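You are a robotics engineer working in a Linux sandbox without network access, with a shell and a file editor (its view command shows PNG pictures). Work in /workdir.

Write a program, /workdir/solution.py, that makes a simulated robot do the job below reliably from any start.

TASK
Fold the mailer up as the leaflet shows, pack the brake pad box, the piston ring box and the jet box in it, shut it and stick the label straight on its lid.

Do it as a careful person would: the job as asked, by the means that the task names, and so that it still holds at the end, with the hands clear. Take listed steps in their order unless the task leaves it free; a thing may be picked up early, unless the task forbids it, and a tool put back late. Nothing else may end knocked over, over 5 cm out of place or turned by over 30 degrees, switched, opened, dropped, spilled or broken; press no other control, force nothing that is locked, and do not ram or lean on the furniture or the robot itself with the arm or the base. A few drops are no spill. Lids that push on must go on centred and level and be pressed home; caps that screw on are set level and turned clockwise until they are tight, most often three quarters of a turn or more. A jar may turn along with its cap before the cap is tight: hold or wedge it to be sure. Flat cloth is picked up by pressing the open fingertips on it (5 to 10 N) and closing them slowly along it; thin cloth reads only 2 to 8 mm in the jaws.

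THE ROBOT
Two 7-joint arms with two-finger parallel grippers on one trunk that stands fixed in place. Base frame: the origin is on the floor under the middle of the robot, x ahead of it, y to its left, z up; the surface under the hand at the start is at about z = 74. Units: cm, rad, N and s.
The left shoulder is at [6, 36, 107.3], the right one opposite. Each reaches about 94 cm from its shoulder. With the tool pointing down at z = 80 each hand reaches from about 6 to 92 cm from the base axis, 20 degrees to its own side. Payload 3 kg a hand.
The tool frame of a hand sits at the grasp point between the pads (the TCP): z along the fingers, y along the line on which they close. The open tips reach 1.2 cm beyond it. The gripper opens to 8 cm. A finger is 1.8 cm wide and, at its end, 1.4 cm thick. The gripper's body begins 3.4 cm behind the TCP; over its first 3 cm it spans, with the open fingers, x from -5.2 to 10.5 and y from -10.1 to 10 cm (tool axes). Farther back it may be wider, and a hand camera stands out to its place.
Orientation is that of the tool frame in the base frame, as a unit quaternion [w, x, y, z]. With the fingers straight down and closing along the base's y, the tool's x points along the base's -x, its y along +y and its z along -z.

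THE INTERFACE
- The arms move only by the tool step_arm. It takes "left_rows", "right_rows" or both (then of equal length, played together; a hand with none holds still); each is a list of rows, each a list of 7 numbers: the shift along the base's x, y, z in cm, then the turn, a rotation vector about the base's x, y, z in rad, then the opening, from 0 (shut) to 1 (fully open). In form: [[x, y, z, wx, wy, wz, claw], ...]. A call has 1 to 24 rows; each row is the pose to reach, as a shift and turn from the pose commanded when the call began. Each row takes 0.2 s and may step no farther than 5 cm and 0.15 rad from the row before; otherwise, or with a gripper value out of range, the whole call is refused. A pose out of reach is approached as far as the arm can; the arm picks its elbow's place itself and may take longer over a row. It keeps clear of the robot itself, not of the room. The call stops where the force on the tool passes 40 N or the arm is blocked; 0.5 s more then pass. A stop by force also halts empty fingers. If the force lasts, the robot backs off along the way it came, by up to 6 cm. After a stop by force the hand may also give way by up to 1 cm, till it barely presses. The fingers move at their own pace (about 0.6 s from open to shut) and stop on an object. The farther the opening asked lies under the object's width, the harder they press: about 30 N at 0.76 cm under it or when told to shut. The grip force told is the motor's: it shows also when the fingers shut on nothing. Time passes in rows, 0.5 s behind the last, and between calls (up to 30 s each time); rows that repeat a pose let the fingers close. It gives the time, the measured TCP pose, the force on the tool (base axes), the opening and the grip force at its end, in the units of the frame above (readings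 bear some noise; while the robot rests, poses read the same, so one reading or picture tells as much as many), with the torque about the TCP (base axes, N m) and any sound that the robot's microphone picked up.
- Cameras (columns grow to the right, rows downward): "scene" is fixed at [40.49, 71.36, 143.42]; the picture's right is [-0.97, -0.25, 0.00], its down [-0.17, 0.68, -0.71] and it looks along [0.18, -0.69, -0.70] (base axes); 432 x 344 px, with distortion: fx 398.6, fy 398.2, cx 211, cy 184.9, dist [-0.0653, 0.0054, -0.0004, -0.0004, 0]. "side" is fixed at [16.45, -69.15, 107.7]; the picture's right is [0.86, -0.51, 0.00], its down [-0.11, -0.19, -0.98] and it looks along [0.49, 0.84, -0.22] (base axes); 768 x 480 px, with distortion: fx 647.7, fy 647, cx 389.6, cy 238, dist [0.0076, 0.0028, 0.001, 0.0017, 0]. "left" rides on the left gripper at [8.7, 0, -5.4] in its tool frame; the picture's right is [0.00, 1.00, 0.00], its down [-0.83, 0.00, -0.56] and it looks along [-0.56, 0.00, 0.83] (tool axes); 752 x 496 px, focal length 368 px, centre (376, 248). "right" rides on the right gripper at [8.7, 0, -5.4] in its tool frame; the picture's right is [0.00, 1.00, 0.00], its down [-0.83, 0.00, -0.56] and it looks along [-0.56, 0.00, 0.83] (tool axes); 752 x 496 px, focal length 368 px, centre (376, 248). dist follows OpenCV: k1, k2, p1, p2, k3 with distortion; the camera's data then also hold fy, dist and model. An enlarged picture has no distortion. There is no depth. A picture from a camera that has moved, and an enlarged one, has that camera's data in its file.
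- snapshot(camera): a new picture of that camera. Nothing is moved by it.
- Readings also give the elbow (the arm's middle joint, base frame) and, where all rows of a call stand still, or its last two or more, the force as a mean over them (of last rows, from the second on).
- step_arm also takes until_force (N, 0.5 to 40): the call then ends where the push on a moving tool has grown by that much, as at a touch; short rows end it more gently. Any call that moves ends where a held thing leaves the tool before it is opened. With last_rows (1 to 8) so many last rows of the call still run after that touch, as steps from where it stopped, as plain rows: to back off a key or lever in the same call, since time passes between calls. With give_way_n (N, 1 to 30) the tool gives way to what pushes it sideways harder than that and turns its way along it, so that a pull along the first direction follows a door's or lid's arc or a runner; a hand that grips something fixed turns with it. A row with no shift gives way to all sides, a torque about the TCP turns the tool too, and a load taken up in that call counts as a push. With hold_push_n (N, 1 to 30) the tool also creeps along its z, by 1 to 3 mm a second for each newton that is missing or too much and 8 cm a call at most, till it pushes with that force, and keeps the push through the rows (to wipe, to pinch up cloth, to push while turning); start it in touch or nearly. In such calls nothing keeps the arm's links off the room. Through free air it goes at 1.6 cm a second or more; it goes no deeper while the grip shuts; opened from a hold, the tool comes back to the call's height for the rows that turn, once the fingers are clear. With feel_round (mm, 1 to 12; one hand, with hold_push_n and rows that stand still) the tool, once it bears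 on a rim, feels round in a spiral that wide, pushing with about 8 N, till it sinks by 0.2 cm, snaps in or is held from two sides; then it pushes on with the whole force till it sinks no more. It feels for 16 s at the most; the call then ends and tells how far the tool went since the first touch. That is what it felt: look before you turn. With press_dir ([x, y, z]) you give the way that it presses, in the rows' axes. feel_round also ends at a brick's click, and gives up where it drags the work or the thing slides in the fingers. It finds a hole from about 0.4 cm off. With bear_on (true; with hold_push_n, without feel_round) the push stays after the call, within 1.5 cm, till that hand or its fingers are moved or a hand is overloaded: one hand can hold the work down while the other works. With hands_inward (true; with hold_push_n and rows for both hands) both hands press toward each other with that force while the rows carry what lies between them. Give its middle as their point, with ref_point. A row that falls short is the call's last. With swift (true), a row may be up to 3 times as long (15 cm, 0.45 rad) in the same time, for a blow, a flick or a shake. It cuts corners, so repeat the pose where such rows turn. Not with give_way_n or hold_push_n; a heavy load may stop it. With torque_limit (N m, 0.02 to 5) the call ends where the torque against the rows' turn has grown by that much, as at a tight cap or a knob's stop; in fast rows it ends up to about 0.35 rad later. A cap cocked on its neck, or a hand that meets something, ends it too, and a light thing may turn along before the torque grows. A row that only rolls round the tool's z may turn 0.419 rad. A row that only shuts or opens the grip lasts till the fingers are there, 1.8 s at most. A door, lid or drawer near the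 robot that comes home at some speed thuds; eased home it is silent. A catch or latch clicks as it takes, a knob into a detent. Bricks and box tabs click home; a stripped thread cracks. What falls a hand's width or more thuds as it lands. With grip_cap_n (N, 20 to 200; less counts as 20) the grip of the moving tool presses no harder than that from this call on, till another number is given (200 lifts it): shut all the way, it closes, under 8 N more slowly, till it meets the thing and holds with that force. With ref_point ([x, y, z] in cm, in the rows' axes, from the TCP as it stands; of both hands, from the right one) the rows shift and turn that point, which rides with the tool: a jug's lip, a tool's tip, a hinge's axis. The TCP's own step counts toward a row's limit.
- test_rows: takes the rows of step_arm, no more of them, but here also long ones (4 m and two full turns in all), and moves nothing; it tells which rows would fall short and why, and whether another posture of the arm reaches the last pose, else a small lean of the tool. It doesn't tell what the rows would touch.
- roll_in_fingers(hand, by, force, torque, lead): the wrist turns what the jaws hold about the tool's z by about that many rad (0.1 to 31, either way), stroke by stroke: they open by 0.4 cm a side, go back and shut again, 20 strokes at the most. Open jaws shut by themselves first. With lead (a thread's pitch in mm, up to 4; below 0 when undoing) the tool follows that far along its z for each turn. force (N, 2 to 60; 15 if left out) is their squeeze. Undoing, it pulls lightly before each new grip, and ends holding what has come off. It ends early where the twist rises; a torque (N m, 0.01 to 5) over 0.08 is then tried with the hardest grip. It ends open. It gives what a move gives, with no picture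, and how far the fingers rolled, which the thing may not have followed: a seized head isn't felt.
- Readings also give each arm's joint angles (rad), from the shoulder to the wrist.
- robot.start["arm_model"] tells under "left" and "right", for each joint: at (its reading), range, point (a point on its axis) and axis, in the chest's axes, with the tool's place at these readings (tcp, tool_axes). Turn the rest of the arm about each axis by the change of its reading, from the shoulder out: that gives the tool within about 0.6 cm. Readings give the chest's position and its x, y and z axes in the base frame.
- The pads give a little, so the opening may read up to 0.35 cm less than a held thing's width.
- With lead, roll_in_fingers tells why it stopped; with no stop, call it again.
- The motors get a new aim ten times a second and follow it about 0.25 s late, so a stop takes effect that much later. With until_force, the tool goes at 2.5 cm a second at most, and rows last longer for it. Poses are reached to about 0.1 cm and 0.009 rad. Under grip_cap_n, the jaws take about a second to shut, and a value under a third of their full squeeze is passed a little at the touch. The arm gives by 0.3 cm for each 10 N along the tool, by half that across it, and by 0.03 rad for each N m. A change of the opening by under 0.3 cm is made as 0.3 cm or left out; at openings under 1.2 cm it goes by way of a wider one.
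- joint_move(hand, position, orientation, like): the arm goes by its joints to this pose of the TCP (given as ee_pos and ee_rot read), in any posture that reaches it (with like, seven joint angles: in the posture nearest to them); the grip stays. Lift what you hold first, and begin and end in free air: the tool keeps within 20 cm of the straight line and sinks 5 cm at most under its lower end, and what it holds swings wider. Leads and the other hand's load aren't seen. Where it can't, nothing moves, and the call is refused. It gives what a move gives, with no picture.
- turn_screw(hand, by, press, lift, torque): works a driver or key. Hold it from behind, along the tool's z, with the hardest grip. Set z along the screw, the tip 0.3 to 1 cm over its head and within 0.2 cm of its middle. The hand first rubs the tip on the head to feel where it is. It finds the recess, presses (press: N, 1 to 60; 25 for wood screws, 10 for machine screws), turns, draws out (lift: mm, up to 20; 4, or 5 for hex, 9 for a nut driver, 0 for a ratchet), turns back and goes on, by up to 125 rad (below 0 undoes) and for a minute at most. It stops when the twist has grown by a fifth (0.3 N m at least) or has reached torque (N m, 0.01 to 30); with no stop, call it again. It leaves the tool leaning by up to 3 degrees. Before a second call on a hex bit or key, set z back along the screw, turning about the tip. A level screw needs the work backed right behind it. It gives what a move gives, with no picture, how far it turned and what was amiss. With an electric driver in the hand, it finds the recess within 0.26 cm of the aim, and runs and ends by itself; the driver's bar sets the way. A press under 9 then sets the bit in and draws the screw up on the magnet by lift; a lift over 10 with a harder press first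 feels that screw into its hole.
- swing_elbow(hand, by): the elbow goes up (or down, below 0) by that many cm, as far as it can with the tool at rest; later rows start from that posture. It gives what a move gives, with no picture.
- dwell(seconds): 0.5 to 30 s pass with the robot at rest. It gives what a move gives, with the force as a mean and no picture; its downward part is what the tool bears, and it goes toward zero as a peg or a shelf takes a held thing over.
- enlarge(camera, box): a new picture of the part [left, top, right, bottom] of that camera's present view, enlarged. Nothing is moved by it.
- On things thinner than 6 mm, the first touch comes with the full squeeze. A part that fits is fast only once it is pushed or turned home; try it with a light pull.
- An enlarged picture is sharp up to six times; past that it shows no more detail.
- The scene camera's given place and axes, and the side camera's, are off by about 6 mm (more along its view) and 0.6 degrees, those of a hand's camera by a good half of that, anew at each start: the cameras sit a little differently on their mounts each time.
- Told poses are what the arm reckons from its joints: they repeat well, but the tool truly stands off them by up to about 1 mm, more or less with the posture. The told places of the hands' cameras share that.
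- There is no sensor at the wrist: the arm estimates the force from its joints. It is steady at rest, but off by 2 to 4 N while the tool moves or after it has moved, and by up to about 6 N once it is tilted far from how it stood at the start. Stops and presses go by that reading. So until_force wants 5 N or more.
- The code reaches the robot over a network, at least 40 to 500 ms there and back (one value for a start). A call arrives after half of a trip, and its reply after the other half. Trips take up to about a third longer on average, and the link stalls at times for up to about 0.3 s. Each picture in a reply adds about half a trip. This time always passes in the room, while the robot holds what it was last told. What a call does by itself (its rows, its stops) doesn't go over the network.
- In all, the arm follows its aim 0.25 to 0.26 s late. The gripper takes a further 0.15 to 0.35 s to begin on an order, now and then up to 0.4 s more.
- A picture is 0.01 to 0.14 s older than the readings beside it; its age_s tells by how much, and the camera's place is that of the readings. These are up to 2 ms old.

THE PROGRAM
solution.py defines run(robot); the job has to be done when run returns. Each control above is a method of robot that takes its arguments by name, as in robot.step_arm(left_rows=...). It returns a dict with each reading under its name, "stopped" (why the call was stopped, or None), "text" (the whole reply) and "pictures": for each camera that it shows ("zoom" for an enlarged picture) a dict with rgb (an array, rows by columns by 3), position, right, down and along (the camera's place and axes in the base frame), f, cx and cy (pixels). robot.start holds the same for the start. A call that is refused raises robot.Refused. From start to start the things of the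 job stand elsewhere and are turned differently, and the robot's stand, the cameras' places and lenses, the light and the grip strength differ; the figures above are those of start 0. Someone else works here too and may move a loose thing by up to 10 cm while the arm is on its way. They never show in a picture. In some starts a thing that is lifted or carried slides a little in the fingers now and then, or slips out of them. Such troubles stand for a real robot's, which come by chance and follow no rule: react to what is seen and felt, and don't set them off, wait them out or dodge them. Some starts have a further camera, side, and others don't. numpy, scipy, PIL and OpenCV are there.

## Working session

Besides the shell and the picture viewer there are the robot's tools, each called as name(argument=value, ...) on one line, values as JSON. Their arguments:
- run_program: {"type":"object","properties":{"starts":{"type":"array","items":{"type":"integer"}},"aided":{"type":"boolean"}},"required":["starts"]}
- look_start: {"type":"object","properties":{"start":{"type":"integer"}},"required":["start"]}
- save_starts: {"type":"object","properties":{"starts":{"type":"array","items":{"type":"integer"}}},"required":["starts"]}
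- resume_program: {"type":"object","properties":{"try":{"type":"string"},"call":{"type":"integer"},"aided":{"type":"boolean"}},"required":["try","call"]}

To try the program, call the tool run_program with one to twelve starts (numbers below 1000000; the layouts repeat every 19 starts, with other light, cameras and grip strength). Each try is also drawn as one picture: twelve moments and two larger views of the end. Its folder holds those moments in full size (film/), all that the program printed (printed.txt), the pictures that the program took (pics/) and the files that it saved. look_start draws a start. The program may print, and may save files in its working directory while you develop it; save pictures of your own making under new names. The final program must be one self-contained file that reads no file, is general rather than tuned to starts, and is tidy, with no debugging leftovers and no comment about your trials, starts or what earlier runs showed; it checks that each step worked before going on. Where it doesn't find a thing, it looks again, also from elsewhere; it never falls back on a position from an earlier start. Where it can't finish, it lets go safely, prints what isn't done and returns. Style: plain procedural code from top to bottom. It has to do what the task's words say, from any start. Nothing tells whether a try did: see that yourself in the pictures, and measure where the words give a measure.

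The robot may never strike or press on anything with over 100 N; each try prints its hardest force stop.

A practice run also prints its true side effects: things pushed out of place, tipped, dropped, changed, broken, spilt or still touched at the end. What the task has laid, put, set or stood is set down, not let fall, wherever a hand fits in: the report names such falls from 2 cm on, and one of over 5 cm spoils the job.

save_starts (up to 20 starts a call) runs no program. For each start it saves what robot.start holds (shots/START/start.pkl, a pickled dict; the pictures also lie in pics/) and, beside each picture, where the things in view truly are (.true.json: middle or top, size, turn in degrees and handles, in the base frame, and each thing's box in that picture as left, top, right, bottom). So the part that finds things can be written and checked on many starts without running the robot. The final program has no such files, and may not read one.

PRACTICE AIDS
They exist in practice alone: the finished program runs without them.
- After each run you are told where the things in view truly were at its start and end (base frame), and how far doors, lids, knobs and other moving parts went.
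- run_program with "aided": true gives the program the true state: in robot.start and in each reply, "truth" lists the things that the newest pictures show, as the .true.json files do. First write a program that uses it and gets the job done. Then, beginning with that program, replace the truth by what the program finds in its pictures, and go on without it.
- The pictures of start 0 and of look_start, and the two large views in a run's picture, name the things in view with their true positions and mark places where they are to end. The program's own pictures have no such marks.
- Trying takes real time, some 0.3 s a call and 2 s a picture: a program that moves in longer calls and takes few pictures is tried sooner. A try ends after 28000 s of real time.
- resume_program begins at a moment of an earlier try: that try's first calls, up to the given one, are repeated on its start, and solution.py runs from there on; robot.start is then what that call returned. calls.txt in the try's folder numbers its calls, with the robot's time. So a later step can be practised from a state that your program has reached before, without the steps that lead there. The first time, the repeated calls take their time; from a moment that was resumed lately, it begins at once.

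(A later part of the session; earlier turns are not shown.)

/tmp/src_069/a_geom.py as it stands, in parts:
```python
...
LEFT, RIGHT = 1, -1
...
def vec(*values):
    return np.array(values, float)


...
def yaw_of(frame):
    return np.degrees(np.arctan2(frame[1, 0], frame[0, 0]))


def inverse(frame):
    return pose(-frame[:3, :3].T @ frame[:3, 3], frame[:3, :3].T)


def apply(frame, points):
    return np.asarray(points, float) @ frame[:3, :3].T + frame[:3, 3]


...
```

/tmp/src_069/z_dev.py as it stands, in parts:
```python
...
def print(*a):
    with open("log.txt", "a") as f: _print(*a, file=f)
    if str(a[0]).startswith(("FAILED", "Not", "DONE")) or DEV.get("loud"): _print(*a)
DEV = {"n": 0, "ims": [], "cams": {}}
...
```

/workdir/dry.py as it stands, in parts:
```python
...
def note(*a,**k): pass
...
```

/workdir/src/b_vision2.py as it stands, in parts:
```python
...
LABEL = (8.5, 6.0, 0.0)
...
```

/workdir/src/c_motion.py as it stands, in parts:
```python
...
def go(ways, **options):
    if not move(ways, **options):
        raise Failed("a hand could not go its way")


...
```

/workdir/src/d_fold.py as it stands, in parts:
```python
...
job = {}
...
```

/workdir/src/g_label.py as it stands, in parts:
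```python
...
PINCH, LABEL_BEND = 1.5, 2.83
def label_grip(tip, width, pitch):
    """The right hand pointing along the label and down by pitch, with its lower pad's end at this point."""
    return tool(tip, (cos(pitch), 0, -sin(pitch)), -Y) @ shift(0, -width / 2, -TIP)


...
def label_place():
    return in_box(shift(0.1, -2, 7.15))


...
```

run_program(starts=[21,24,46,47,31,53,37,29], aided=true)

```text
start 21: the program ran to its end; ended at 907 s after 417 calls; force stops 0; side effects: parcel flap is still touched; parcel right side is still touched; parcel right roll is still touched; picture: runs/076_start21/film.png
truly, at the start (base frame, cm): mailer middle [42.6, 0.1, 74.1], turned -99.0 degrees; brake pad box middle [62.2, 26.0, 74.9], turned -91.0 degrees; mailer inside top [43.0, 0.0, 74.3], turned -99.0 degrees; piston ring box middle [72.3, 24.8, 74.8], turned -158.0 degrees; jet box middle [70.1, 15.6, 74.8], turned -112.0 degrees; label middle [63.6, -29.5, 81.5], turned -84.0 degrees; mailer right lid wing middle [59.7, -14.3, 74.1], turned to 0.0 degrees (shut 90.0, open 0.0); label feeder middle [67.6, -29.1, 77.7], turned -84.0 degrees; mailer right back ear middle [50.0, -13.6, 74.1], turned to 0.0 degrees (shut 90.0, open 0.0); mailer lid middle [61.6, -3.1, 74.1], turned to -0.0 degrees (shut 90.0, open 0.0); mailer left inner wall middle [46.0, 20.9, 74.1], turned to 0.0 degrees (shut 90.0, open 0.0); mailer back wall middle [52.2, -1.5, 74.1], turned to -0.0 degrees (shut 90.0, open 0.0); mailer left wall top middle [45.4, 17.1, 74.1], turned to 0.0 degrees (shut 90.0, open 0.0); mailer tuck flap middle [70.6, -4.5, 74.1], turned to -0.0 degrees (shut 90.0, open 0.0); mailer right outer wall middle [40.4, -13.2, 74.1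], turned to 0.0 degrees (shut 90.0, open 0.0); mailer left outer wall middle [44.7, 13.3, 74.1], turned to 0.0 degrees (shut 90.0, open 0.0)
truly, at the end (base frame, cm): mailer middle [46.5, 0.6, 74.1], turned -92.0 degrees; brake pad box middle [46.9, 4.2, 75.2], turned -93.0 degrees; mailer inside top [46.9, 0.6, 74.3], turned -92.0 degrees; piston ring box middle [48.9, -2.9, 75.1], turned -93.0 degrees; jet box middle [44.0, -2.2, 75.1], turned -2.0 degrees; label middle [63.6, -29.5, 81.5], turned -84.0 degrees; mailer right wall top middle [46.2, -8.9, 81.3], turned to 89.0 degrees (shut 90.0, open 0.0); mailer tuck flap middle [49.5, 0.5, 92.2], turned to 106.7 degrees (shut 90.0, open 0.0); mailer right outer wall middle [46.2, -9.2, 77.7], turned to 89.6 degrees (shut 90.0, open 0.0); mailer right inner wall middle [46.2, -8.5, 77.8], turned to 90.4 degrees (shut 90.0, open 0.0); mailer lid middle [52.6, 0.4, 87.2], turned to 1.3 degrees (shut 90.0, open 0.0); mailer right front ear middle [42.9, -8.8, 77.6], turned to 89.6 degrees (shut 90.0, open 0.0); mailer right back ear middle [49.6, -9.0, 77.6], turned to 89.6 degrees (shut 90.0, open 0.0); mailer right lid wing middle [49.8, -7.6, 87.2], turned to 103.4 degrees (shut 90.0, open 0.0); mailer left lid wing middle [50.3, 8.8, 87.2], turned to 98.3 degrees (shut 90.0, open 0.0); mailer front wall middle [40.4, 0.8, 77.7], turned to 90.2 degrees (shut 90.0, open 0.0)
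truly, parts that move: mailer right lid wing turns from 90 (shut) to 0 (open) degrees: 0 at the start, -5.5 to 172 on the way, 103.4 at the end; mailer right back ear turns from 90 (shut) to 0 (open) degrees: 0 at the start, 0 to 172 on the way, 89.6 at the end; mailer lid turns from 90 (shut) to 0 (open) degrees: -0 at the start, -7.9 to 2.7 on the way, 1.3 at the end; mailer left inner wall turns from 90 (shut) to 0 (open) degrees: 0 at the start, 0 to 101.4 on the way, 90.5 at the end; mailer back wall turns from 90 (shut) to 0 (open) degrees: -0 at the start, -0 to 133.1 on the way, 89.6 at the end; mailer left wall top turns from 90 (shut) to 0 (open) degrees: 0 at the start, -0.3 to 99.1 on the way, 88.9 at the end; mailer tuck flap turns from 90 (shut) to 0 (open) degrees: -0 at the start, -0.6 to 106.9 on the way, 106.7 at the end; mailer right outer wall turns from 90 (shut) to 0 (open) degrees: 0 at the start, -0.5 to 90.5 on the way, 89.6 at the end
FAILED in lower_lid(LEFT) the fingers touched nothing [1526, 1520, 714]

start 24: the program ran to its end; ended at 1031 s after 515 calls; force stops 1, the hardest at 40 N; side effects: none; picture: runs/076_start24/film.png
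truly, at the start (base frame, cm): mailer middle [46.9, -9.7, 74.1], turned -107.0 degrees; brake pad box middle [67.8, 14.3, 74.9], turned 109.0 degrees; mailer inside top [47.3, -9.8, 74.3], turned -107.0 degrees; piston ring box middle [78.2, 11.8, 74.8], turned 150.0 degrees; jet box middle [51.7, 18.9, 74.8], turned -130.0 degrees; label middle [72.9, -38.5, 81.5], turned -90.0 degrees; mailer right lid wing middle [62.0, -26.2, 74.1], turned to 0.0 degrees (shut 90.0, open 0.0); mailer right back ear middle [52.5, -24.2, 74.1], turned to 0.0 degrees (shut 90.0, open 0.0); mailer lid middle [65.3, -15.3, 74.1], turned to -0.0 degrees (shut 90.0, open 0.0); mailer back wall middle [56.2, -12.5, 74.1], turned to -0.0 degrees (shut 90.0, open 0.0); mailer right outer wall middle [43.0, -22.5, 74.1], turned to 0.0 degrees (shut 90.0, open 0.0); mailer right wall top middle [41.9, -26.2, 74.1], turned to 0.0 degrees (shut 90.0, open 0.0); mailer right inner wall middle [40.8, -29.9, 74.1], turned to 0.0 degrees (shut 90.0, open 0.0); mailer tuck flap middle [74.1, -18.0, 74.1], turned to -0.0 degrees (shut 90.0, open 0.0); label feeder middle [77.0, -38.5, 77.7], turned -90.0 degrees; mailer left lid wing middle [68.7, -4.4, 74.1], turned to 0.0 degrees (shut 90.0, open 0.0)
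truly, at the end (base frame, cm): mailer middle [46.8, -1.9, 74.1], turned -91.0 degrees; brake pad box middle [47.2, 1.8, 75.2], turned 88.0 degrees; mailer inside top [47.2, -1.9, 74.3], turned -91.0 degrees; piston ring box middle [49.3, -5.6, 75.1], turned 178.0 degrees; jet box middle [44.3, -4.6, 75.1], turned -1.0 degrees; label middle [47.0, -4.0, 81.2], turned -90.0 degrees; mailer left wall top middle [47.0, 7.6, 81.3], turned to 88.3 degrees (shut 90.0, open 0.0); mailer right wall top middle [46.7, -11.5, 81.3], turned to 89.1 degrees (shut 90.0, open 0.0); mailer left outer wall middle [47.0, 7.9, 77.7], turned to 89.6 degrees (shut 90.0, open 0.0); mailer right outer wall middle [46.7, -11.8, 77.7], turned to 89.6 degrees (shut 90.0, open 0.0); mailer left lid wing middle [47.1, 6.4, 78.4], turned to 98.0 degrees (shut 90.0, open 0.0); mailer left front ear middle [43.6, 7.6, 77.6], turned to 90.0 degrees (shut 90.0, open 0.0); mailer left inner wall middle [47.0, 7.2, 77.8], turned to 91.1 degrees (shut 90.0, open 0.0); mailer right front ear middle [43.3, -11.4, 77.6], turned to 90.0 degrees (shut 90.0, open 0.0); mailer right lid wing middle [46.8, -10.0, 78.4], turned to 103.0 degrees (shut 90.0, open 0.0); mailer right inner wall middle [46.7, -11.1, 77.8], turned to 90.3 degrees (shut 90.0, open 0.0)
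truly, parts that move: mailer right lid wing turns from 90 (shut) to 0 (open) degrees: 0 at the start, -5.5 to 172 on the way, 103 at the end; mailer right back ear turns from 90 (shut) to 0 (open) degrees: 0 at the start, 0 to 172 on the way, 89.7 at the end; mailer lid turns from 90 (shut) to 0 (open) degrees: -0 at the start, -7.9 to 91.5 on the way, 91.5 at the end; mailer back wall turns from 90 (shut) to 0 (open) degrees: -0 at the start, -0 to 133.2 on the way, 90.7 at the end; mailer right outer wall turns from 90 (shut) to 0 (open) degrees: 0 at the start, -0.9 to 90.5 on the way, 89.6 at the end; mailer right wall top turns from 90 (shut) to 0 (open) degrees: 0 at the start, -0.3 to 98.8 on the way, 89.1 at the end; mailer right inner wall turns from 90 (shut) to 0 (open) degrees: 0 at the start, 0 to 108.7 on the way, 90.3 at the end; mailer tuck flap turns from 90 (shut) to 0 (open) degrees: -0 at the start, -0.6 to 113.9 on the way, 88.1 at the end
DONE 515

start 46: the program ran to its end; ended at 977 s after 454 calls; force stops 0; side effects: parcel flap is still touched; parcel right side is still touched; parcel right roll is still touched; picture: runs/076_start46/film.png
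truly, at the start (base frame, cm): mailer middle [45.6, -2.4, 74.1], turned -100.0 degrees; brake pad box middle [70.9, 18.4, 74.9], turned -85.0 degrees; mailer inside top [45.9, -2.5, 74.3], turned -100.0 degrees; piston ring box middle [78.8, 4.7, 74.8], turned 106.0 degrees; jet box middle [85.4, 19.1, 74.8], turned -116.0 degrees; label middle [68.5, -32.8, 81.5], turned -121.0 degrees; mailer left inner wall middle [49.2, 18.4, 74.1], turned to 0.0 degrees (shut 90.0, open 0.0); mailer left wall top middle [48.5, 14.6, 74.1], turned to 0.0 degrees (shut 90.0, open 0.0); mailer left outer wall middle [47.9, 10.8, 74.1], turned to 0.0 degrees (shut 90.0, open 0.0); mailer right back ear middle [52.9, -16.1, 74.1], turned to 0.0 degrees (shut 90.0, open 0.0); mailer right inner wall middle [41.9, -23.2, 74.1], turned to 0.0 degrees (shut 90.0, open 0.0); label feeder middle [72.0, -34.8, 77.7], turned -121.0 degrees; mailer left back ear middle [57.1, 8.0, 74.1], turned to 0.0 degrees (shut 90.0, open 0.0); mailer right wall top middle [42.6, -19.4, 74.1], turned to 0.0 degrees (shut 90.0, open 0.0); mailer right lid wing middle [62.6, -16.9, 74.1], turned to 0.0 degrees (shut 90.0, open 0.0); mailer left front ear middle [38.2, 11.3, 74.1], turned to -0.0 degrees (shut 90.0, open 0.0)
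truly, at the end (base frame, cm): mailer middle [46.6, -1.9, 74.1], turned -91.0 degrees; brake pad box middle [46.5, 2.0, 75.2], turned -94.0 degrees; mailer inside top [47.0, -1.9, 74.3], turned -91.0 degrees; piston ring box middle [48.9, -5.8, 75.1], turned 176.0 degrees; jet box middle [43.8, -4.6, 75.1], turned -2.0 degrees; label middle [68.5, -32.8, 81.5], turned -121.0 degrees; mailer right wall top middle [46.4, -11.4, 81.3], turned to 88.0 degrees (shut 90.0, open 0.0); mailer tuck flap middle [49.4, -1.9, 92.2], turned to 106.8 degrees (shut 90.0, open 0.0); mailer right outer wall middle [46.4, -11.7, 77.7], turned to 89.6 degrees (shut 90.0, open 0.0); mailer right inner wall middle [46.4, -11.0, 77.8], turned to 91.5 degrees (shut 90.0, open 0.0); mailer lid middle [52.6, -2.0, 87.2], turned to 1.8 degrees (shut 90.0, open 0.0); mailer right front ear middle [43.0, -11.3, 77.6], turned to 89.8 degrees (shut 90.0, open 0.0); mailer right back ear middle [49.8, -11.5, 77.6], turned to 89.6 degrees (shut 90.0, open 0.0); mailer right lid wing middle [49.9, -10.0, 87.2], turned to 103.4 degrees (shut 90.0, open 0.0); mailer left lid wing middle [50.2, 6.4, 87.2], turned to 97.7 degrees (shut 90.0, open 0.0); mailer front wall middle [40.4, -1.7, 77.7], turned to 90.1 degrees (shut 90.0, open 0.0)
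truly, parts that move: mailer left inner wall turns from 90 (shut) to 0 (open) degrees: 0 at the start, 0 to 108.6 on the way, 90.6 at the end; mailer left wall top turns from 90 (shut) to 0 (open) degrees: 0 at the start, -0.3 to 99.2 on the way, 88.8 at the end; mailer left outer wall turns from 90 (shut) to 0 (open) degrees: 0 at the start, -0.3 to 90.6 on the way, 89.6 at the end; mailer right back ear turns from 90 (shut) to 0 (open) degrees: 0 at the start, 0 to 172 on the way, 89.6 at the end; mailer right inner wall turns from 90 (shut) to 0 (open) degrees: 0 at the start, 0 to 109.2 on the way, 91.5 at the end; mailer left back ear turns from 90 (shut) to 0 (open) degrees: 0 at the start, 0 to 172 on the way, 90 at the end; mailer right wall top turns from 90 (shut) to 0 (open) degrees: 0 at the start, -0.3 to 95.2 on the way, 88 at the end; mailer right lid wing turns from 90 (shut) to 0 (open) degrees: 0 at the start, -4.7 to 172 on the way, 103.4 at the end
FAILED in lower_lid(LEFT) the fingers touched nothing [1526, 1520, 714]

start 47: the program ran to its end; ended at 1161 s after 536 calls; force stops 2, the hardest at 42 N; side effects: none; picture: runs/076_start47/film.png
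truly, at the start (base frame, cm): mailer middle [36.4, 14.7, 74.1], turned -100.0 degrees; brake pad box middle [54.9, 31.3, 74.9], turned -80.0 degrees; mailer inside top [36.8, 14.7, 74.3], turned -100.0 degrees; piston ring box middle [70.5, 35.0, 74.8], turned 149.0 degrees; jet box middle [69.9, 25.4, 74.8], turned 162.0 degrees; label middle [53.0, -18.5, 81.5], turned -111.0 degrees; mailer right lid wing middle [53.4, 0.2, 74.1], turned to 0.0 degrees (shut 90.0, open 0.0); mailer right back ear middle [43.7, 1.0, 74.1], turned to 0.0 degrees (shut 90.0, open 0.0); mailer left inner wall middle [40.1, 35.5, 74.1], turned to 0.0 degrees (shut 90.0, open 0.0); label feeder middle [56.7, -20.0, 77.7], turned -111.0 degrees; mailer left wall top middle [39.4, 31.8, 74.1], turned to 0.0 degrees (shut 90.0, open 0.0); mailer lid middle [55.4, 11.4, 74.1], turned to -0.0 degrees (shut 90.0, open 0.0); mailer back wall middle [46.0, 13.0, 74.1], turned to -0.0 degrees (shut 90.0, open 0.0); mailer left outer wall middle [38.8, 27.9, 74.1], turned to 0.0 degrees (shut 90.0, open 0.0); mailer tuck flap middle [64.4, 9.8, 74.1], turned to -0.0 degrees (shut 90.0, open 0.0); mailer right outer wall middle [34.1, 1.5, 74.1], turned to 0.0 degrees (shut 90.0, open 0.0)
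truly, at the end (base frame, cm): mailer middle [47.0, 11.2, 74.1], turned -90.0 degrees; brake pad box middle [47.0, 15.2, 75.2], turned -91.0 degrees; mailer inside top [47.4, 11.2, 74.3], turned -90.0 degrees; piston ring box middle [49.4, 7.6, 75.1], turned 178.0 degrees; jet box middle [44.5, 8.3, 75.1], turned 178.0 degrees; label middle [47.0, 9.3, 81.2], turned -90.0 degrees; mailer left wall top middle [47.1, 20.7, 81.3], turned to 89.3 degrees (shut 90.0, open 0.0); mailer right wall top middle [47.0, 1.7, 81.3], turned to 88.8 degrees (shut 90.0, open 0.0); label feeder middle [56.7, -20.0, 77.7], turned -111.0 degrees; mailer left outer wall middle [47.1, 21.1, 77.7], turned to 89.6 degrees (shut 90.0, open 0.0); mailer right outer wall middle [47.0, 1.4, 77.7], turned to 89.6 degrees (shut 90.0, open 0.0); mailer left lid wing middle [47.2, 19.5, 78.4], turned to 98.2 degrees (shut 90.0, open 0.0); mailer left front ear middle [43.7, 20.7, 77.6], turned to 90.0 degrees (shut 90.0, open 0.0); mailer right front ear middle [43.6, 1.7, 77.6], turned to 90.0 degrees (shut 90.0, open 0.0); mailer left inner wall middle [47.1, 20.3, 77.8], turned to 90.1 degrees (shut 90.0, open 0.0); mailer right lid wing middle [47.1, 3.1, 78.4], turned to 103.1 degrees (shut 90.0, open 0.0)
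truly, parts that move: mailer right lid wing turns from 90 (shut) to 0 (open) degrees: 0 at the start, 0 to 172 on the way, 103.1 at the end; mailer right back ear turns from 90 (shut) to 0 (open) degrees: 0 at the start, 0 to 172 on the way, 89.7 at the end; mailer left inner wall turns from 90 (shut) to 0 (open) degrees: 0 at the start, 0 to 106.6 on the way, 90.1 at the end; mailer left wall top turns from 90 (shut) to 0 (open) degrees: 0 at the start, -0.3 to 99.2 on the way, 89.3 at the end; mailer lid turns from 90 (shut) to 0 (open) degrees: -0 at the start, -7.6 to 91.5 on the way, 91.5 at the end; mailer back wall turns from 90 (shut) to 0 (open) degrees: -0 at the start, -0 to 133.2 on the way, 90.7 at the end; mailer left outer wall turns from 90 (shut) to 0 (open) degrees: 0 at the start, -0.3 to 90.6 on the way, 89.6 at the end; mailer tuck flap turns from 90 (shut) to 0 (open) degrees: -0 at the start, -0.8 to 113.5 on the way, 88.1 at the end
DONE 536

start 31: the program ran to its end; ended at 1071 s after 517 calls; force stops 1, the hardest at 40 N; side effects: none; picture: runs/076_start31/film.png
truly, at the start (base frame, cm): mailer middle [48.9, -6.2, 74.1], turned -84.0 degrees; brake pad box middle [52.3, 29.1, 74.9], turned 95.0 degrees; mailer inside top [49.3, -6.2, 74.3], turned -84.0 degrees; piston ring box middle [69.8, 26.4, 74.8], turned 37.0 degrees; jet box middle [60.2, 16.7, 74.8], turned -85.0 degrees; label middle [60.5, -25.9, 81.5], turned -115.0 degrees; label feeder middle [64.2, -27.6, 77.7], turned -115.0 degrees; mailer right back ear middle [59.7, -17.4, 74.1], turned to 0.0 degrees (shut 90.0, open 0.0); mailer right outer wall middle [50.3, -19.6, 74.1], turned to 0.0 degrees (shut 90.0, open 0.0); mailer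 right lid wing middle [69.3, -15.5, 74.1], turned to 0.0 degrees (shut 90.0, open 0.0); mailer back wall middle [58.5, -5.2, 74.1], turned to -0.0 degrees (shut 90.0, open 0.0); mailer right wall top middle [50.8, -23.4, 74.1], turned to 0.0 degrees (shut 90.0, open 0.0); mailer right inner wall middle [51.2, -27.2, 74.1], turned to 0.0 degrees (shut 90.0, open 0.0); mailer lid middle [68.0, -4.2, 74.2], turned to 0.0 degrees (shut 90.0, open 0.0); mailer right front ear middle [40.7, -19.5, 74.1], turned to -0.0 degrees (shut 90.0, open 0.0); mailer front wall middle [39.3, -7.3, 74.1], turned to 0.0 degrees (shut 90.0, open 0.0)
truly, at the end (base frame, cm): mailer middle [46.2, 4.1, 74.1], turned -92.0 degrees; brake pad box middle [46.3, 7.7, 75.2], turned 86.0 degrees; mailer inside top [46.6, 4.0, 74.3], turned -92.0 degrees; piston ring box middle [48.3, 0.0, 75.1], turned 86.0 degrees; jet box middle [43.5, 0.9, 75.1], turned -2.0 degrees; label middle [46.1, 2.1, 81.2], turned -92.0 degrees; mailer left wall top middle [46.6, 13.6, 81.3], turned to 88.9 degrees (shut 90.0, open 0.0); mailer right wall top middle [45.8, -5.5, 81.3], turned to 88.2 degrees (shut 90.0, open 0.0); mailer left outer wall middle [46.6, 13.9, 77.7], turned to 89.6 degrees (shut 90.0, open 0.0); mailer right outer wall middle [45.8, -5.8, 77.7], turned to 89.6 degrees (shut 90.0, open 0.0); mailer left lid wing middle [46.7, 12.4, 78.4], turned to 98.1 degrees (shut 90.0, open 0.0); mailer left front ear middle [43.2, 13.7, 77.6], turned to 90.0 degrees (shut 90.0, open 0.0); mailer left inner wall middle [46.6, 13.2, 77.8], turned to 90.5 degrees (shut 90.0, open 0.0); mailer right front ear middle [42.4, -5.3, 77.6], turned to 89.6 degrees (shut 90.0, open 0.0); mailer right lid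 wing middle [46.0, -4.0, 78.4], turned to 103.0 degrees (shut 90.0, open 0.0); mailer right inner wall middle [45.8, -5.1, 77.8], turned to 91.2 degrees (shut 90.0, open 0.0)
truly, parts that move: mailer right back ear turns from 90 (shut) to 0 (open) degrees: 0 at the start, 0 to 172 on the way, 89.6 at the end; mailer right outer wall turns from 90 (shut) to 0 (open) degrees: 0 at the start, -0.7 to 90.5 on the way, 89.6 at the end; mailer right lid wing turns from 90 (shut) to 0 (open) degrees: 0 at the start, -5.3 to 172 on the way, 103 at the end; mailer back wall turns from 90 (shut) to 0 (open) degrees: -0 at the start, -0 to 132.4 on the way, 90.7 at the end; mailer right wall top turns from 90 (shut) to 0 (open) degrees: 0 at the start, -0.3 to 98.5 on the way, 88.2 at the end; mailer right inner wall turns from 90 (shut) to 0 (open) degrees: 0 at the start, 0 to 109.9 on the way, 91.2 at the end; mailer lid turns from 90 (shut) to 0 (open) degrees: 0 at the start, -7.7 to 91.5 on the way, 91.5 at the end; mailer right front ear turns from 90 (shut) to 0 (open) degrees: -0 at the start, -45.6 to 172 on the way, 89.6 at the end
DONE 517

start 53: the program ran to its end; ended at 715 s after 329 calls; force stops 0; side effects: none; picture: runs/076_start53/film.png
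truly, at the start (base frame, cm): mailer middle [43.2, 6.8, 74.1], turned -109.0 degrees; brake pad box middle [60.4, 23.3, 74.9], turned -96.0 degrees; mailer inside top [43.6, 6.7, 74.3], turned -109.0 degrees; piston ring box middle [70.8, 23.2, 74.8], turned -87.0 degrees; jet box middle [82.4, 29.2, 74.8], turned 73.0 degrees; label middle [60.0, -25.7, 81.5], turned -76.0 degrees; mailer left wall top middle [48.7, 23.2, 74.1], turned to 0.0 degrees (shut 90.0, open 0.0); mailer left inner wall middle [50.0, 26.8, 74.1], turned to 0.0 degrees (shut 90.0, open 0.0); mailer left outer wall middle [47.5, 19.5, 74.1], turned to 0.0 degrees (shut 90.0, open 0.0); mailer left front ear middle [38.1, 21.5, 74.1], turned to -0.0 degrees (shut 90.0, open 0.0); mailer left back ear middle [56.2, 15.3, 74.1], turned to 0.0 degrees (shut 90.0, open 0.0); label feeder middle [63.9, -24.7, 77.7], turned -76.0 degrees; mailer front wall middle [34.0, 9.9, 74.1], turned to 0.0 degrees (shut 90.0, open 0.0); mailer right lid wing middle [57.8, -10.2, 74.1], turned to 0.0 degrees (shut 90.0, open 0.0); mailer back wall middle [52.4, 3.7, 74.1], turned to -0.0 degrees (shut 90.0, open 0.0); mailer left lid wing middle [65.1, 11.4, 74.1], turned to 0.0 degrees (shut 90.0, open 0.0)
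truly, at the end (base frame, cm): mailer middle [38.5, -2.0, 74.1], turned -87.0 degrees; brake pad box middle [38.7, 1.6, 75.2], turned -88.0 degrees; mailer inside top [38.9, -2.0, 74.3], turned -87.0 degrees; piston ring box middle [40.9, -5.0, 75.1], turned 3.0 degrees; jet box middle [89.7, 29.3, 74.8], turned 72.0 degrees; label middle [60.0, -25.7, 81.5], turned -76.0 degrees; mailer right lid wing middle [45.4, -13.1, 87.3], turned to -0.7 degrees (shut 90.0, open 0.0); mailer leaflet middle [87.6, 2.0, 88.5], turned -90.0 degrees; mailer tuck flap middle [45.1, -1.7, 96.4], turned to 0.0 degrees (shut 90.0, open 0.0); mailer right wall top middle [38.9, -11.5, 81.3], turned to 89.0 degrees (shut 90.0, open 0.0); mailer right outer wall middle [38.9, -11.9, 77.7], turned to 89.6 degrees (shut 90.0, open 0.0); mailer lid middle [44.8, -1.7, 87.2], turned to -0.9 degrees (shut 90.0, open 0.0); mailer right front ear middle [35.5, -11.6, 77.6], turned to 89.9 degrees (shut 90.0, open 0.0); mailer right inner wall middle [38.9, -11.1, 77.8], turned to 90.4 degrees (shut 90.0, open 0.0); mailer right back ear middle [42.3, -11.4, 77.6], turned to 89.7 degrees (shut 90.0, open 0.0); washed carburettor body middle [40.6, -45.5, 78.1], turned -90.0 degrees
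truly, parts that move: mailer left wall top turns from 90 (shut) to 0 (open) degrees: 0 at the start, -0.4 to 99.1 on the way, 88.9 at the end; mailer left inner wall turns from 90 (shut) to 0 (open) degrees: 0 at the start, 0 to 109.9 on the way, 90.6 at the end; mailer left outer wall turns from 90 (shut) to 0 (open) degrees: 0 at the start, -0.3 to 90.6 on the way, 89.6 at the end; mailer left front ear turns from 90 (shut) to 0 (open) degrees: -0 at the start, -41.4 to 172 on the way, 90 at the end; mailer left back ear turns from 90 (shut) to 0 (open) degrees: 0 at the start, 0 to 172 on the way, 90 at the end; mailer front wall turns from 90 (shut) to 0 (open) degrees: 0 at the start, -35.2 to 151.5 on the way, 90.4 at the end; mailer right lid wing turns from 90 (shut) to 0 (open) degrees: 0 at the start, -5.4 to 0.3 on the way, -0.7 at the end; mailer back wall turns from 90 (shut) to 0 (open) degrees: -0 at the start, -0 to 133.6 on the way, 89.5 at the end
FAILED in pack the fingers touched nothing [1401, 1271, 714]

start 37: the program ran to its end; ended at 1059 s after 530 calls; force stops 1, the hardest at 40 N; side effects: parcel label is still touched; picture: runs/076_start37/film.png
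truly, at the start (base frame, cm): mailer middle [36.3, -1.9, 74.1], turned -100.0 degrees; brake pad box middle [52.9, 22.3, 74.9], turned -3.0 degrees; mailer inside top [36.7, -2.0, 74.3], turned -100.0 degrees; piston ring box middle [65.9, 21.7, 74.8], turned -139.0 degrees; jet box middle [59.7, 13.0, 74.8], turned -101.0 degrees; label middle [51.9, -28.8, 81.5], turned -112.0 degrees; mailer right lid wing middle [53.3, -16.4, 74.1], turned to 0.0 degrees (shut 90.0, open 0.0); label feeder middle [55.6, -30.3, 77.7], turned -112.0 degrees; mailer right back ear middle [43.6, -15.6, 74.1], turned to 0.0 degrees (shut 90.0, open 0.0); mailer left inner wall middle [40.0, 18.9, 74.1], turned to 0.0 degrees (shut 90.0, open 0.0); mailer lid middle [55.2, -5.2, 74.1], turned to -0.0 degrees (shut 90.0, open 0.0); mailer back wall middle [45.9, -3.6, 74.1], turned to -0.0 degrees (shut 90.0, open 0.0); mailer left wall top middle [39.3, 15.1, 74.1], turned to 0.0 degrees (shut 90.0, open 0.0); mailer right outer wall middle [34.0, -15.1, 74.1], turned to 0.0 degrees (shut 90.0, open 0.0); mailer tuck flap middle [64.3, -6.8, 74.1], turned to -0.0 degrees (shut 90.0, open 0.0); mailer right wall top middle [33.3, -18.9, 74.1], turned to 0.0 degrees (shut 90.0, open 0.0)
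truly, at the end (base frame, cm): mailer middle [46.4, 0.9, 74.1], turned -92.0 degrees; brake pad box middle [46.6, 4.9, 75.2], turned 87.0 degrees; mailer inside top [46.8, 0.9, 74.3], turned -92.0 degrees; piston ring box middle [48.7, -2.6, 75.1], turned -94.0 degrees; jet box middle [43.7, -1.9, 75.1], turned -3.0 degrees; label middle [39.3, -25.1, 105.0], turned -91.0 degrees; mailer right wall top middle [46.0, -8.6, 81.3], turned to 88.6 degrees (shut 90.0, open 0.0); mailer left wall top middle [46.7, 10.4, 81.3], turned to 88.1 degrees (shut 90.0, open 0.0); label feeder middle [55.6, -30.2, 77.7], turned -111.0 degrees; mailer right outer wall middle [46.0, -8.9, 77.7], turned to 89.6 degrees (shut 90.0, open 0.0); mailer left outer wall middle [46.7, 10.8, 77.7], turned to 89.6 degrees (shut 90.0, open 0.0); mailer right front ear middle [42.6, -8.4, 77.6], turned to 89.9 degrees (shut 90.0, open 0.0); mailer right lid wing middle [46.2, -7.2, 78.4], turned to 103.0 degrees (shut 90.0, open 0.0); mailer right inner wall middle [46.0, -8.2, 77.8], turned to 90.8 degrees (shut 90.0, open 0.0); mailer left lid wing middle [46.8, 9.3, 78.4], turned to 97.7 degrees (shut 90.0, open 0.0); mailer left front ear middle [43.3, 10.6, 77.6], turned to 89.9 degrees (shut 90.0, open 0.0)
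truly, parts that move: mailer right lid wing turns from 90 (shut) to 0 (open) degrees: 0 at the start, -5 to 172 on the way, 103 at the end; mailer right back ear turns from 90 (shut) to 0 (open) degrees: 0 at the start, 0 to 172 on the way, 89.6 at the end; mailer left inner wall turns from 90 (shut) to 0 (open) degrees: 0 at the start, 0 to 111.2 on the way, 91.4 at the end; mailer lid turns from 90 (shut) to 0 (open) degrees: -0 at the start, -7.2 to 91.5 on the way, 91.5 at the end; mailer back wall turns from 90 (shut) to 0 (open) degrees: -0 at the start, -0 to 132.9 on the way, 90.7 at the end; mailer left wall top turns from 90 (shut) to 0 (open) degrees: 0 at the start, -0.3 to 99 on the way, 88.1 at the end; mailer right outer wall turns from 90 (shut) to 0 (open) degrees: 0 at the start, -0.4 to 90.5 on the way, 89.6 at the end; mailer tuck flap turns from 90 (shut) to 0 (open) degrees: -0 at the start, -0.7 to 114.4 on the way, 88.1 at the end
FAILED in check_label the label does not lie straight in its place [1660]

start 29: the program ran to its end; ended at 977 s after 511 calls; force stops 0; side effects: none; picture: runs/076_start29/film.png
truly, at the start (base frame, cm): mailer middle [43.2, -5.6, 74.1], turned -82.0 degrees; brake pad box middle [59.4, 22.4, 74.9], turned 0.0 degrees; mailer inside top [43.6, -5.5, 74.3], turned -82.0 degrees; piston ring box middle [75.8, 19.4, 74.8], turned -114.0 degrees; jet box middle [67.3, 15.3, 74.8], turned -96.0 degrees; label middle [58.5, -30.2, 81.5], turned -100.0 degrees; label feeder middle [62.5, -30.9, 77.7], turned -100.0 degrees; mailer right lid wing middle [63.8, -14.2, 74.1], turned to 0.0 degrees (shut 90.0, open 0.0); mailer right back ear middle [54.3, -16.4, 74.1], turned to 0.0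 degrees (shut 90.0, open 0.0); mailer right inner wall middle [46.1, -26.5, 74.1], turned to 0.0 degrees (shut 90.0, open 0.0); mailer right wall top middle [45.5, -22.7, 74.1], turned to 0.0 degrees (shut 90.0, open 0.0); mailer left lid wing middle [60.8, 8.3, 74.1], turned to 0.0 degrees (shut 90.0, open 0.0); mailer right outer wall middle [45.0, -18.8, 74.1], turned to 0.0 degrees (shut 90.0, open 0.0); mailer left back ear middle [51.0, 7.9, 74.1], turned to 0.0 degrees (shut 90.0, open 0.0); mailer lid middle [62.3, -2.9, 74.1], turned to -0.0 degrees (shut 90.0, open 0.0); mailer back wall middle [52.8, -4.2, 74.1], turned to -0.0 degrees (shut 90.0, open 0.0)
truly, at the end (base frame, cm): mailer middle [46.6, -0.4, 74.1], turned -92.0 degrees; brake pad box middle [46.8, 3.2, 75.2], turned 87.0 degrees; mailer inside top [47.0, -0.4, 74.3], turned -92.0 degrees; piston ring box middle [49.0, -4.0, 75.1], turned -93.0 degrees; jet box middle [44.0, -3.1, 75.1], turned -2.0 degrees; label middle [46.7, -2.3, 81.2], turned -92.0 degrees; mailer right wall top middle [46.4, -9.9, 81.3], turned to 88.8 degrees (shut 90.0, open 0.0); mailer left wall top middle [46.9, 9.1, 81.3], turned to 89.0 degrees (shut 90.0, open 0.0); mailer right outer wall middle [46.4, -10.2, 77.7], turned to 89.6 degrees (shut 90.0, open 0.0); mailer left outer wall middle [46.9, 9.5, 77.7], turned to 89.6 degrees (shut 90.0, open 0.0); mailer left lid wing middle [47.0, 8.0, 78.4], turned to 97.6 degrees (shut 90.0, open 0.0); mailer right front ear middle [43.0, -9.8, 77.6], turned to 89.9 degrees (shut 90.0, open 0.0); mailer left front ear middle [43.5, 9.2, 77.6], turned to 90.0 degrees (shut 90.0, open 0.0); mailer right lid wing middle [46.6, -8.5, 78.4], turned to 103.0 degrees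 (shut 90.0, open 0.0); mailer right inner wall middle [46.4, -9.5, 77.8], turned to 90.7 degrees (shut 90.0, open 0.0); mailer left inner wall middle [46.9, 8.7, 77.8], turned to 90.4 degrees (shut 90.0, open 0.0)
truly, parts that move: mailer right lid wing turns from 90 (shut) to 0 (open) degrees: 0 at the start, -4.8 to 172 on the way, 103 at the end; mailer right back ear turns from 90 (shut) to 0 (open) degrees: 0 at the start, 0 to 172 on the way, 89.6 at the end; mailer right inner wall turns from 90 (shut) to 0 (open) degrees: 0 at the start, 0 to 109.7 on the way, 90.7 at the end; mailer right wall top turns from 90 (shut) to 0 (open) degrees: 0 at the start, -0.3 to 98.5 on the way, 88.8 at the end; mailer left lid wing turns from 90 (shut) to 0 (open) degrees: 0 at the start, -6.8 to 164 on the way, 97.6 at the end; mailer right outer wall turns from 90 (shut) to 0 (open) degrees: 0 at the start, -0.4 to 90.4 on the way, 89.6 at the end; mailer left back ear turns from 90 (shut) to 0 (open) degrees: 0 at the start, 0 to 172 on the way, 90 at the end; mailer lid turns from 90 (shut) to 0 (open) degrees: -0 at the start, -7.2 to 91.5 on the way, 91.5 at the end
DONE 511
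```

```bash
cd /workdir && for s in 21 46; do tail -n 3 runs/076_start$s/log.txt | cut -c1-170; tail -n 3 runs/076_start$s/joints.txt | awk '{print $1,$2,$24,$25,$26}'; done; grep -h "wall held" runs/07[56]*/log.txt | sed 's/.*M=//'; echo; tail -n 14 runs/076_start53/log.txt | sed 's/: .*M=/ M=/' | cut -c1-170; echo; grep -A30 "lid free" runs/076_start37/log.txt | sed 's/: .*M=/ M=/' | cut -c1-170; ls runs/076_start37/m*.jpg runs/076_start21/m*.jpg
```

```text
[413] wing set: B=90 Lw=98 Lt=89 Ri=90 Rw=103 Rt=89 flap=107 M=[ 0.2  0.2  0.  -1.9  0. ] | L[-1  3  0] 5.22 R[-2  1  0] 8.01
FAILED in lower_lid(LEFT) the fingers touched nothing [1526, 1520, 714]
[417] failed: Lw=98 Ri=90 Rw=103 Rt=89 flap=107 M=[ 0.2  0.2  0.  -1.9  0. ] | L[-2  2 -1] 5.22 R[-3  0  5] 4.49
414 go 45.72 -11.85 85.32
415 go 45.64 -10.39 83.23
416 press_down 45.83 -10.44 81.99
[450] wing set: B=90 Lw=98 Lt=89 lid=2 Ri=92 Rw=103 Rt=88 flap=107 M=[ 0.2  0.2  0.1 -0.6  0. ] | L[-2  1  2] 5.24 R[ 3  0 -2] 7.97
FAILED in lower_lid(LEFT) the fingers touched nothing [1526, 1520, 714]
[454] failed: Lw=98 lid=2 Ri=92 Rw=103 Rt=88 flap=107 M=[ 0.2  0.2  0.1 -0.6  0. ] | L[-3  0  1] 5.24 R[0 0 4] 4.45
451 go 45.77 -14.43 85.3
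452 go 45.78 -12.96 83.16
453 press_down 45.74 -12.94 81.87
[-0.   0.1  0.1 -1.3  0. ] | L[-3  0  5] 5.26 R[-2 -2 10] 4.45
[ 0.1  0.1  0.1 -2.1  0. ] | L[-1  1  3] 5.22 R[-1 -3 10] 4.44
[ 0.2 -0.1  0.1 -2.   0. ] | L[1 4 5] 5.22 R[-2  4 10] 4.42
[ 0.1  0.1  0.  -0.9  0. ] | L[-1  1  2] 5.20 R[ 0 -2 10] 4.45
[ 0.4  0.1 -0.   0.1  0. ] | L[0 2 5] 5.20 R[-1 -1  8] 4.47
[ 0.2  0.1  0.1 -1.5  0. ] | L[-1 -2  4] 5.19 R[-2 -2 10] 4.43
[ 0.1  0.3  0.1 -1.9  0. ] | L[-2 -2  2] 5.21 R[-2 -2  9] 4.44
[ 0.2  0.2  0.1 -2.1  0. ] | L[-1  0  2] 5.21 R[ 1 -5 10] 4.42
[ 0.2  0.2  0.  -2.3  0. ] | L[0 1 2] 5.20 R[-3 -1 10] 4.47
[ 0.2  0.   0.1 -2.2  0. ] | L[-2 -2  3] 5.16 R[-6  0 11] 4.44
[ 0.2  0.   0.1 -2.4  0. ] | L[2 2 4] 5.22 R[-1 -1 10] 4.41

by joints l j[0.11, -0.87, -0.01, 2.79, -0.01, 1.22, -1.42] e[-13  38 134] f[-2  2  1] r j[1.18, 0.3, -0.21, 2.58, 0.23, 0.28, -0.86] e[ 14 -21 135] f[ 0 -1  0]
before l j[0.22, -0.79, 0.13, 2.74, 0.1, 1.19, -1.25] e[-10  39 135] f[-1  1 -1] r j[0.76, -0.82, -0.48, 2.69, -0.37, 1.24, -1.07] e[ -4 -51 134] f[ 0  2 -1]
by joints l j[0.22, -0.79, 0.13, 2.73, 0.1, 1.19, -1.25] e[-10  39 135] f[-1  1  0] r j[0.23, -0.73, -0.01, 2.7, -0.01, 1.17, -1.4] e[ -9 -39 136] f[0 1 1]
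[275] chosen M=[-0.  -0.  -0.   0.5  0. ] | L[-1 -1 -2] 8.00 R[0 1 0] 7.97 room=1.16 leaf=5220
[281] hover M=[-0.  -0.  -0.   0.5  0. ] | L[0 0 0] 8.00 R[0 1 1] 7.97 xy=[60.4 23.4] yaw=-6.04 misfit=0.03
[291] lowered M=[-0.  -0.  -0.   0.5  0. ] | L[ 0 -1 -1] 4.93 R[0 1 1] 7.97
before l j[0.19, -0.78, 0.15, 2.73, 0.12, 1.19, -1.28] e[-10  38 136] f[-1 -2 -1] r j[0.23, -0.73, -0.01, 2.7, -0.01, 1.17, -1.4] e[ -9 -40 136] f[0 0 0]
by joints l j[0.35, -0.77, 0.01, 2.73, 0.0, 1.18, -1.17] e[ -9  42 136] f[ 0  1 -1] r j[0.23, -0.73, -0.01, 2.71, -0.01, 1.17, -1.4] e[ -9 -40 136] f[0 1 0]
[301] chosen M=[-0.  -0.1 -0.   0.4  0. ] | L[-1 -2  0] 8.00 R[-1  0 -1] 7.97 room=1.15 leaf=5220
[307] hover M=[-0.  -0.1 -0.   0.4  0. ] | L[-1  0 -1] 8.00 R[ 0  0 -1] 7.97 xy=[70.8 23.2] yaw=-87.06 misfit=0.03
[317] lowered M=[-0.  -0.1 -0.   0.4  0. ] | L[ 0 -1 -3] 5.08 R[0 1 0] 7.97
[325] chosen M=[-0.  -0.  -0.   0.4  0. ] | L[-2 -1 -2] 8.00 R[0 1 0] 7.97 room=-0.65 leaf=5220
FAILED in pack the fingers touched nothing [1401, 1271, 714]
[329] failed M=[-0.  -0.  -0.   0.4  0. ] | L[-1  0  1] 0.00 R[1 0 0] 7.97

[449] lid free M=[-0.  -0.1  0.1 -2.2  0. ] | L[ 0 -2 -1] 6.20 R[-1 -1 -1] 8.00
[455] label M=[-0.  -0.1  0.1 -2.2  0. ] | L[-1 -1  0] 8.00 R[ 0 -1  1] 8.00 xy=[ 52.  -28.9] yaw=-21.49 share=1.0
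[459] label bent M=[-0.  -0.1  0.1 -2.2  0. ] | L[-1  0  0] 8.00 R[-2  0 -1] 8.00
[461] label pinched M=[-0.  -0.1  0.1 -2.2  0. ] | L[-1  0  0] 8.00 R[0 0 0] 0.04
[464] label lifted M=[-0.  -0.1  0.1 -2.2  0. ] | L[-1  0  0] 8.00 R[ 2 -2  0] 0.04
[469] label over M=[ 0.1 -0.1  0.1  0.1  0. ] | L[0 0 0] 8.00 R[ 1 -2  3] 0.04
[475] label pinned M=[ 0.1 -0.1  0.2  0.1  0. ] | L[-6  3 11] 1.40 R[ 0 -3  2] 0.04
[488] pressed M=[ 0.1 -0.1  0.1  0.1  0. ] | L[-3  2  9] 0.00 R[-3  0 -1] 8.00
[495] pressed M=[ 0.1 -0.1  0.2  0.1  0. ] | L[-5  2 10] 2.80 R[-3  0 -2] 8.00
[502] pressed M=[ 0.1 -0.1  0.1  0.1  0. ] | L[-4  2  9] 0.00 R[-2  0 -2] 8.00
[509] pressed M=[ 0.2 -0.2  0.1  0.1  0. ] | L[-4  2 10] 2.80 R[-1  1 -2] 8.00
[516] pressed M=[ 0.2 -0.2  0.1  0.1  0. ] | L[-4  2 10] 0.00 R[-1  1 -2] 8.00
[523] pressed M=[ 0.2 -0.2  0.1  0.1  0. ] | L[-4  2  9] 2.80 R[-1  1 -2] 8.00
[529] label on lid M=[ 0.1 -0.1  0.1  0.   0. ] | L[-1 -1  0] 8.00 R[-1  0  0] 8.00 xy=[ 1.8 -5. ] yaw=-0.06 share=0.49
FAILED in check_label the label does not lie straight in its place [1660]
[530] failed M=[ 0.1 -0.1  0.1  0.   0. ] | L[-1 -1  0] 8.00 R[-1  0  0] 8.00
runs/076_start21/m0.jpg
runs/076_start21/m1.jpg
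runs/076_start21/m2.jpg
runs/076_start37/m0.jpg
runs/076_start37/m1.jpg
runs/076_start37/m2.jpg
runs/076_start37/m3.jpg
runs/076_start37/m4.jpg
```

```bash
cd /workdir && python3 - <<'E'
import cv2,glob,numpy as np
fs=sorted(glob.glob('runs/076_start37/pics/*_zoom.png'))
import re
calls=[l.split() for l in open('runs/076_start37/calls.txt')]
print([f.split('/')[-1] for f in fs[-14:]])
sel=[fs[-12],fs[-11],fs[-10],fs[-9],fs[-8],fs[-1]]
I=[cv2.resize(cv2.imread(f),(560,380),interpolation=cv2.INTER_AREA) for f in sel]
cv2.imwrite('/tmp/a.jpg',np.vstack([np.hstack(I[:3]),np.hstack(I[3:])]))
E
grep -n "" runs/076_start37/joints.txt | awk '$1~/:4(6[6-9]|7[0-9]|8[0-2])$/{print $1,$2,"L",$10,$11,$12,"R",$24,$25,$26}'
```

```text
['505_zoom.png', '509_zoom.png', '511_zoom.png', '514_zoom.png', '519_zoom.png', '526_zoom.png', '539_zoom.png', '546_zoom.png', '553_zoom.png', '561_zoom.png', '568_zoom.png', '575_zoom.png', '581_zoom.png', '582_zoom.png']
354:467 go_park L 45.17 28.3 108.03 R 51.46 -28.65 94.74
355:468 go L 45.15 28.26 108.08 R 43.72 -0.82 87.84
356:470 go L 45.16 28.25 108.08 R 42.58 -0.73 83.49
357:471 go L 49.34 -0.99 84.43 R 42.59 -0.74 83.5
358:472 go L 49.33 -1.0 83.29 R 42.59 -0.73 83.5
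359:473 press_down L 49.38 -0.91 82.66 R 42.6 -0.74 83.5
360:474 press_down L 49.4 -0.94 82.61 R 42.58 -0.73 83.51
361:476 go L 49.42 -0.94 82.61 R 43.06 -0.74 84.32
362:477 go L 49.43 -0.95 82.61 R 41.55 -0.66 84.39
363:478 go L 49.43 -0.95 82.61 R 39.04 -0.62 84.41
364:479 go L 49.41 -0.93 84.1 R 39.0 -0.62 84.38
365:480 go L 45.21 28.12 108.0 R 39.02 -0.63 84.38
366:481 go L 45.19 28.14 108.03 R 42.07 -0.73 96.81
367:482 travel L 45.21 28.16 108.01 R 43.24 -25.73 108.18
```

View /tmp/a.jpg

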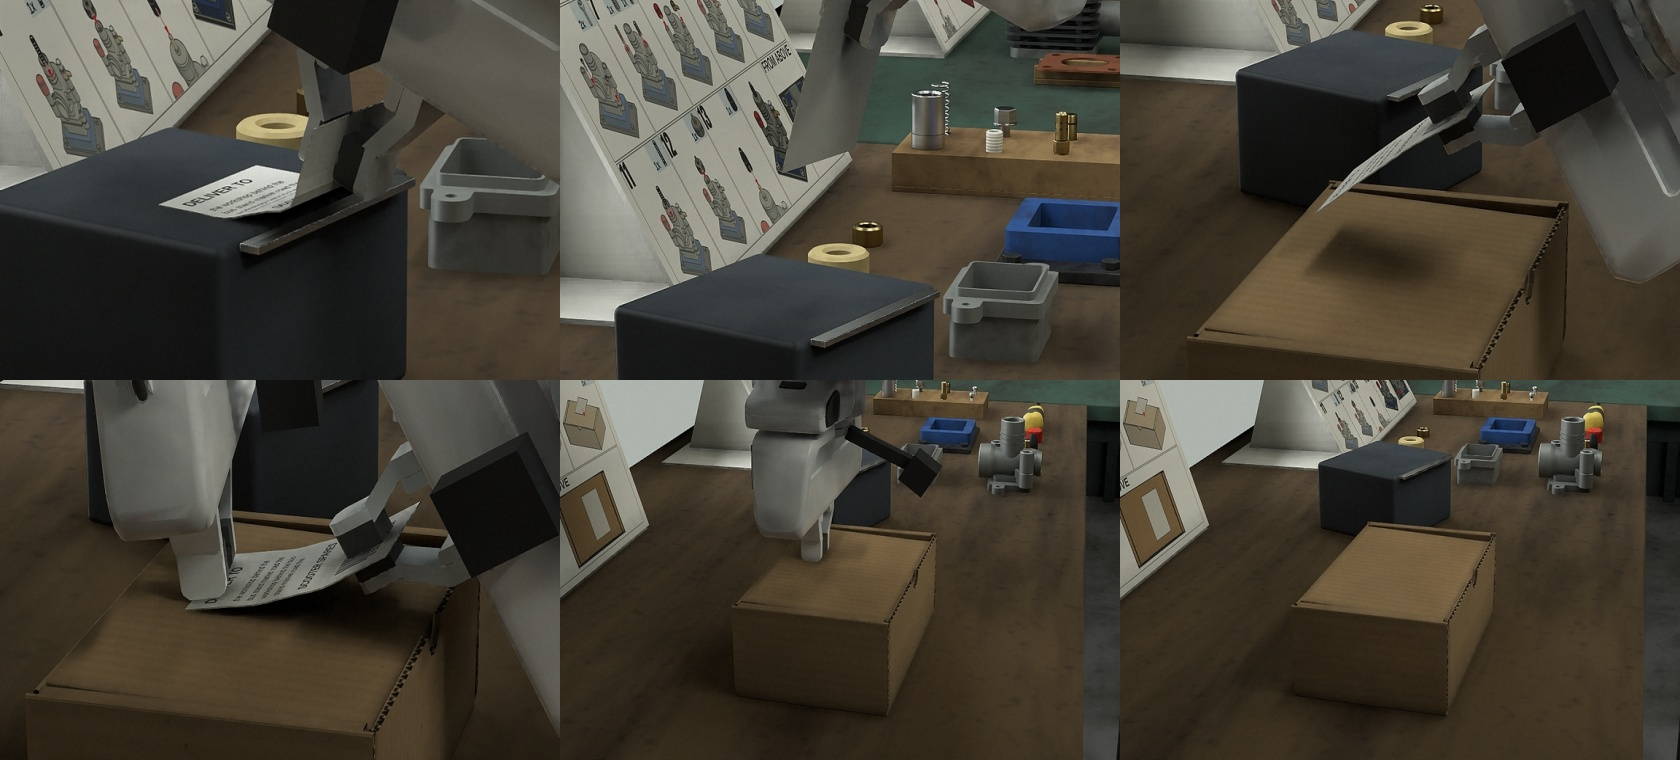

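```bash
cd /workdir && cat >> src/x_exp.py <<'E'


def lab(tag, pic=True):
    note(tag, at=(-1, -2, 8), r=8, pic=pic)
    t = DEV["truth"].get("label")
    if t: print("     label", np.round(apply(inverse(label_place()), t["centre"]), 2), round(t["yaw"] + 90 - yaw_of(job["box"]), 1), round(t["tilt"]))


def x_release():
    def at(x, z, width=0, pitch=30):
        return label_place() @ label_grip(vec(x + PINCH - LABEL[0] / 2, 0, z), width, pitch), width
    lab("pinned")
    go({RIGHT: [at(0.1, 1.6, width) for width in (0.5, 1, 1.5, 2, 2, 2)]})
    lab("open")
    for x in (-0.3, -0.7, -1.1, -1.5):
        go({RIGHT: at(x, 1.6, 2)}, step=0.15)
        lab("x %.1f" % x)
    for x in (-2.3, -3.1, -4):
        go({RIGHT: at(x, 1.6, 2)}, step=0.4)
        lab("x %.1f" % x)
E
python3 build.py "x_release" 076_start37 475
```

```text
resume 076_start37 call 475
```

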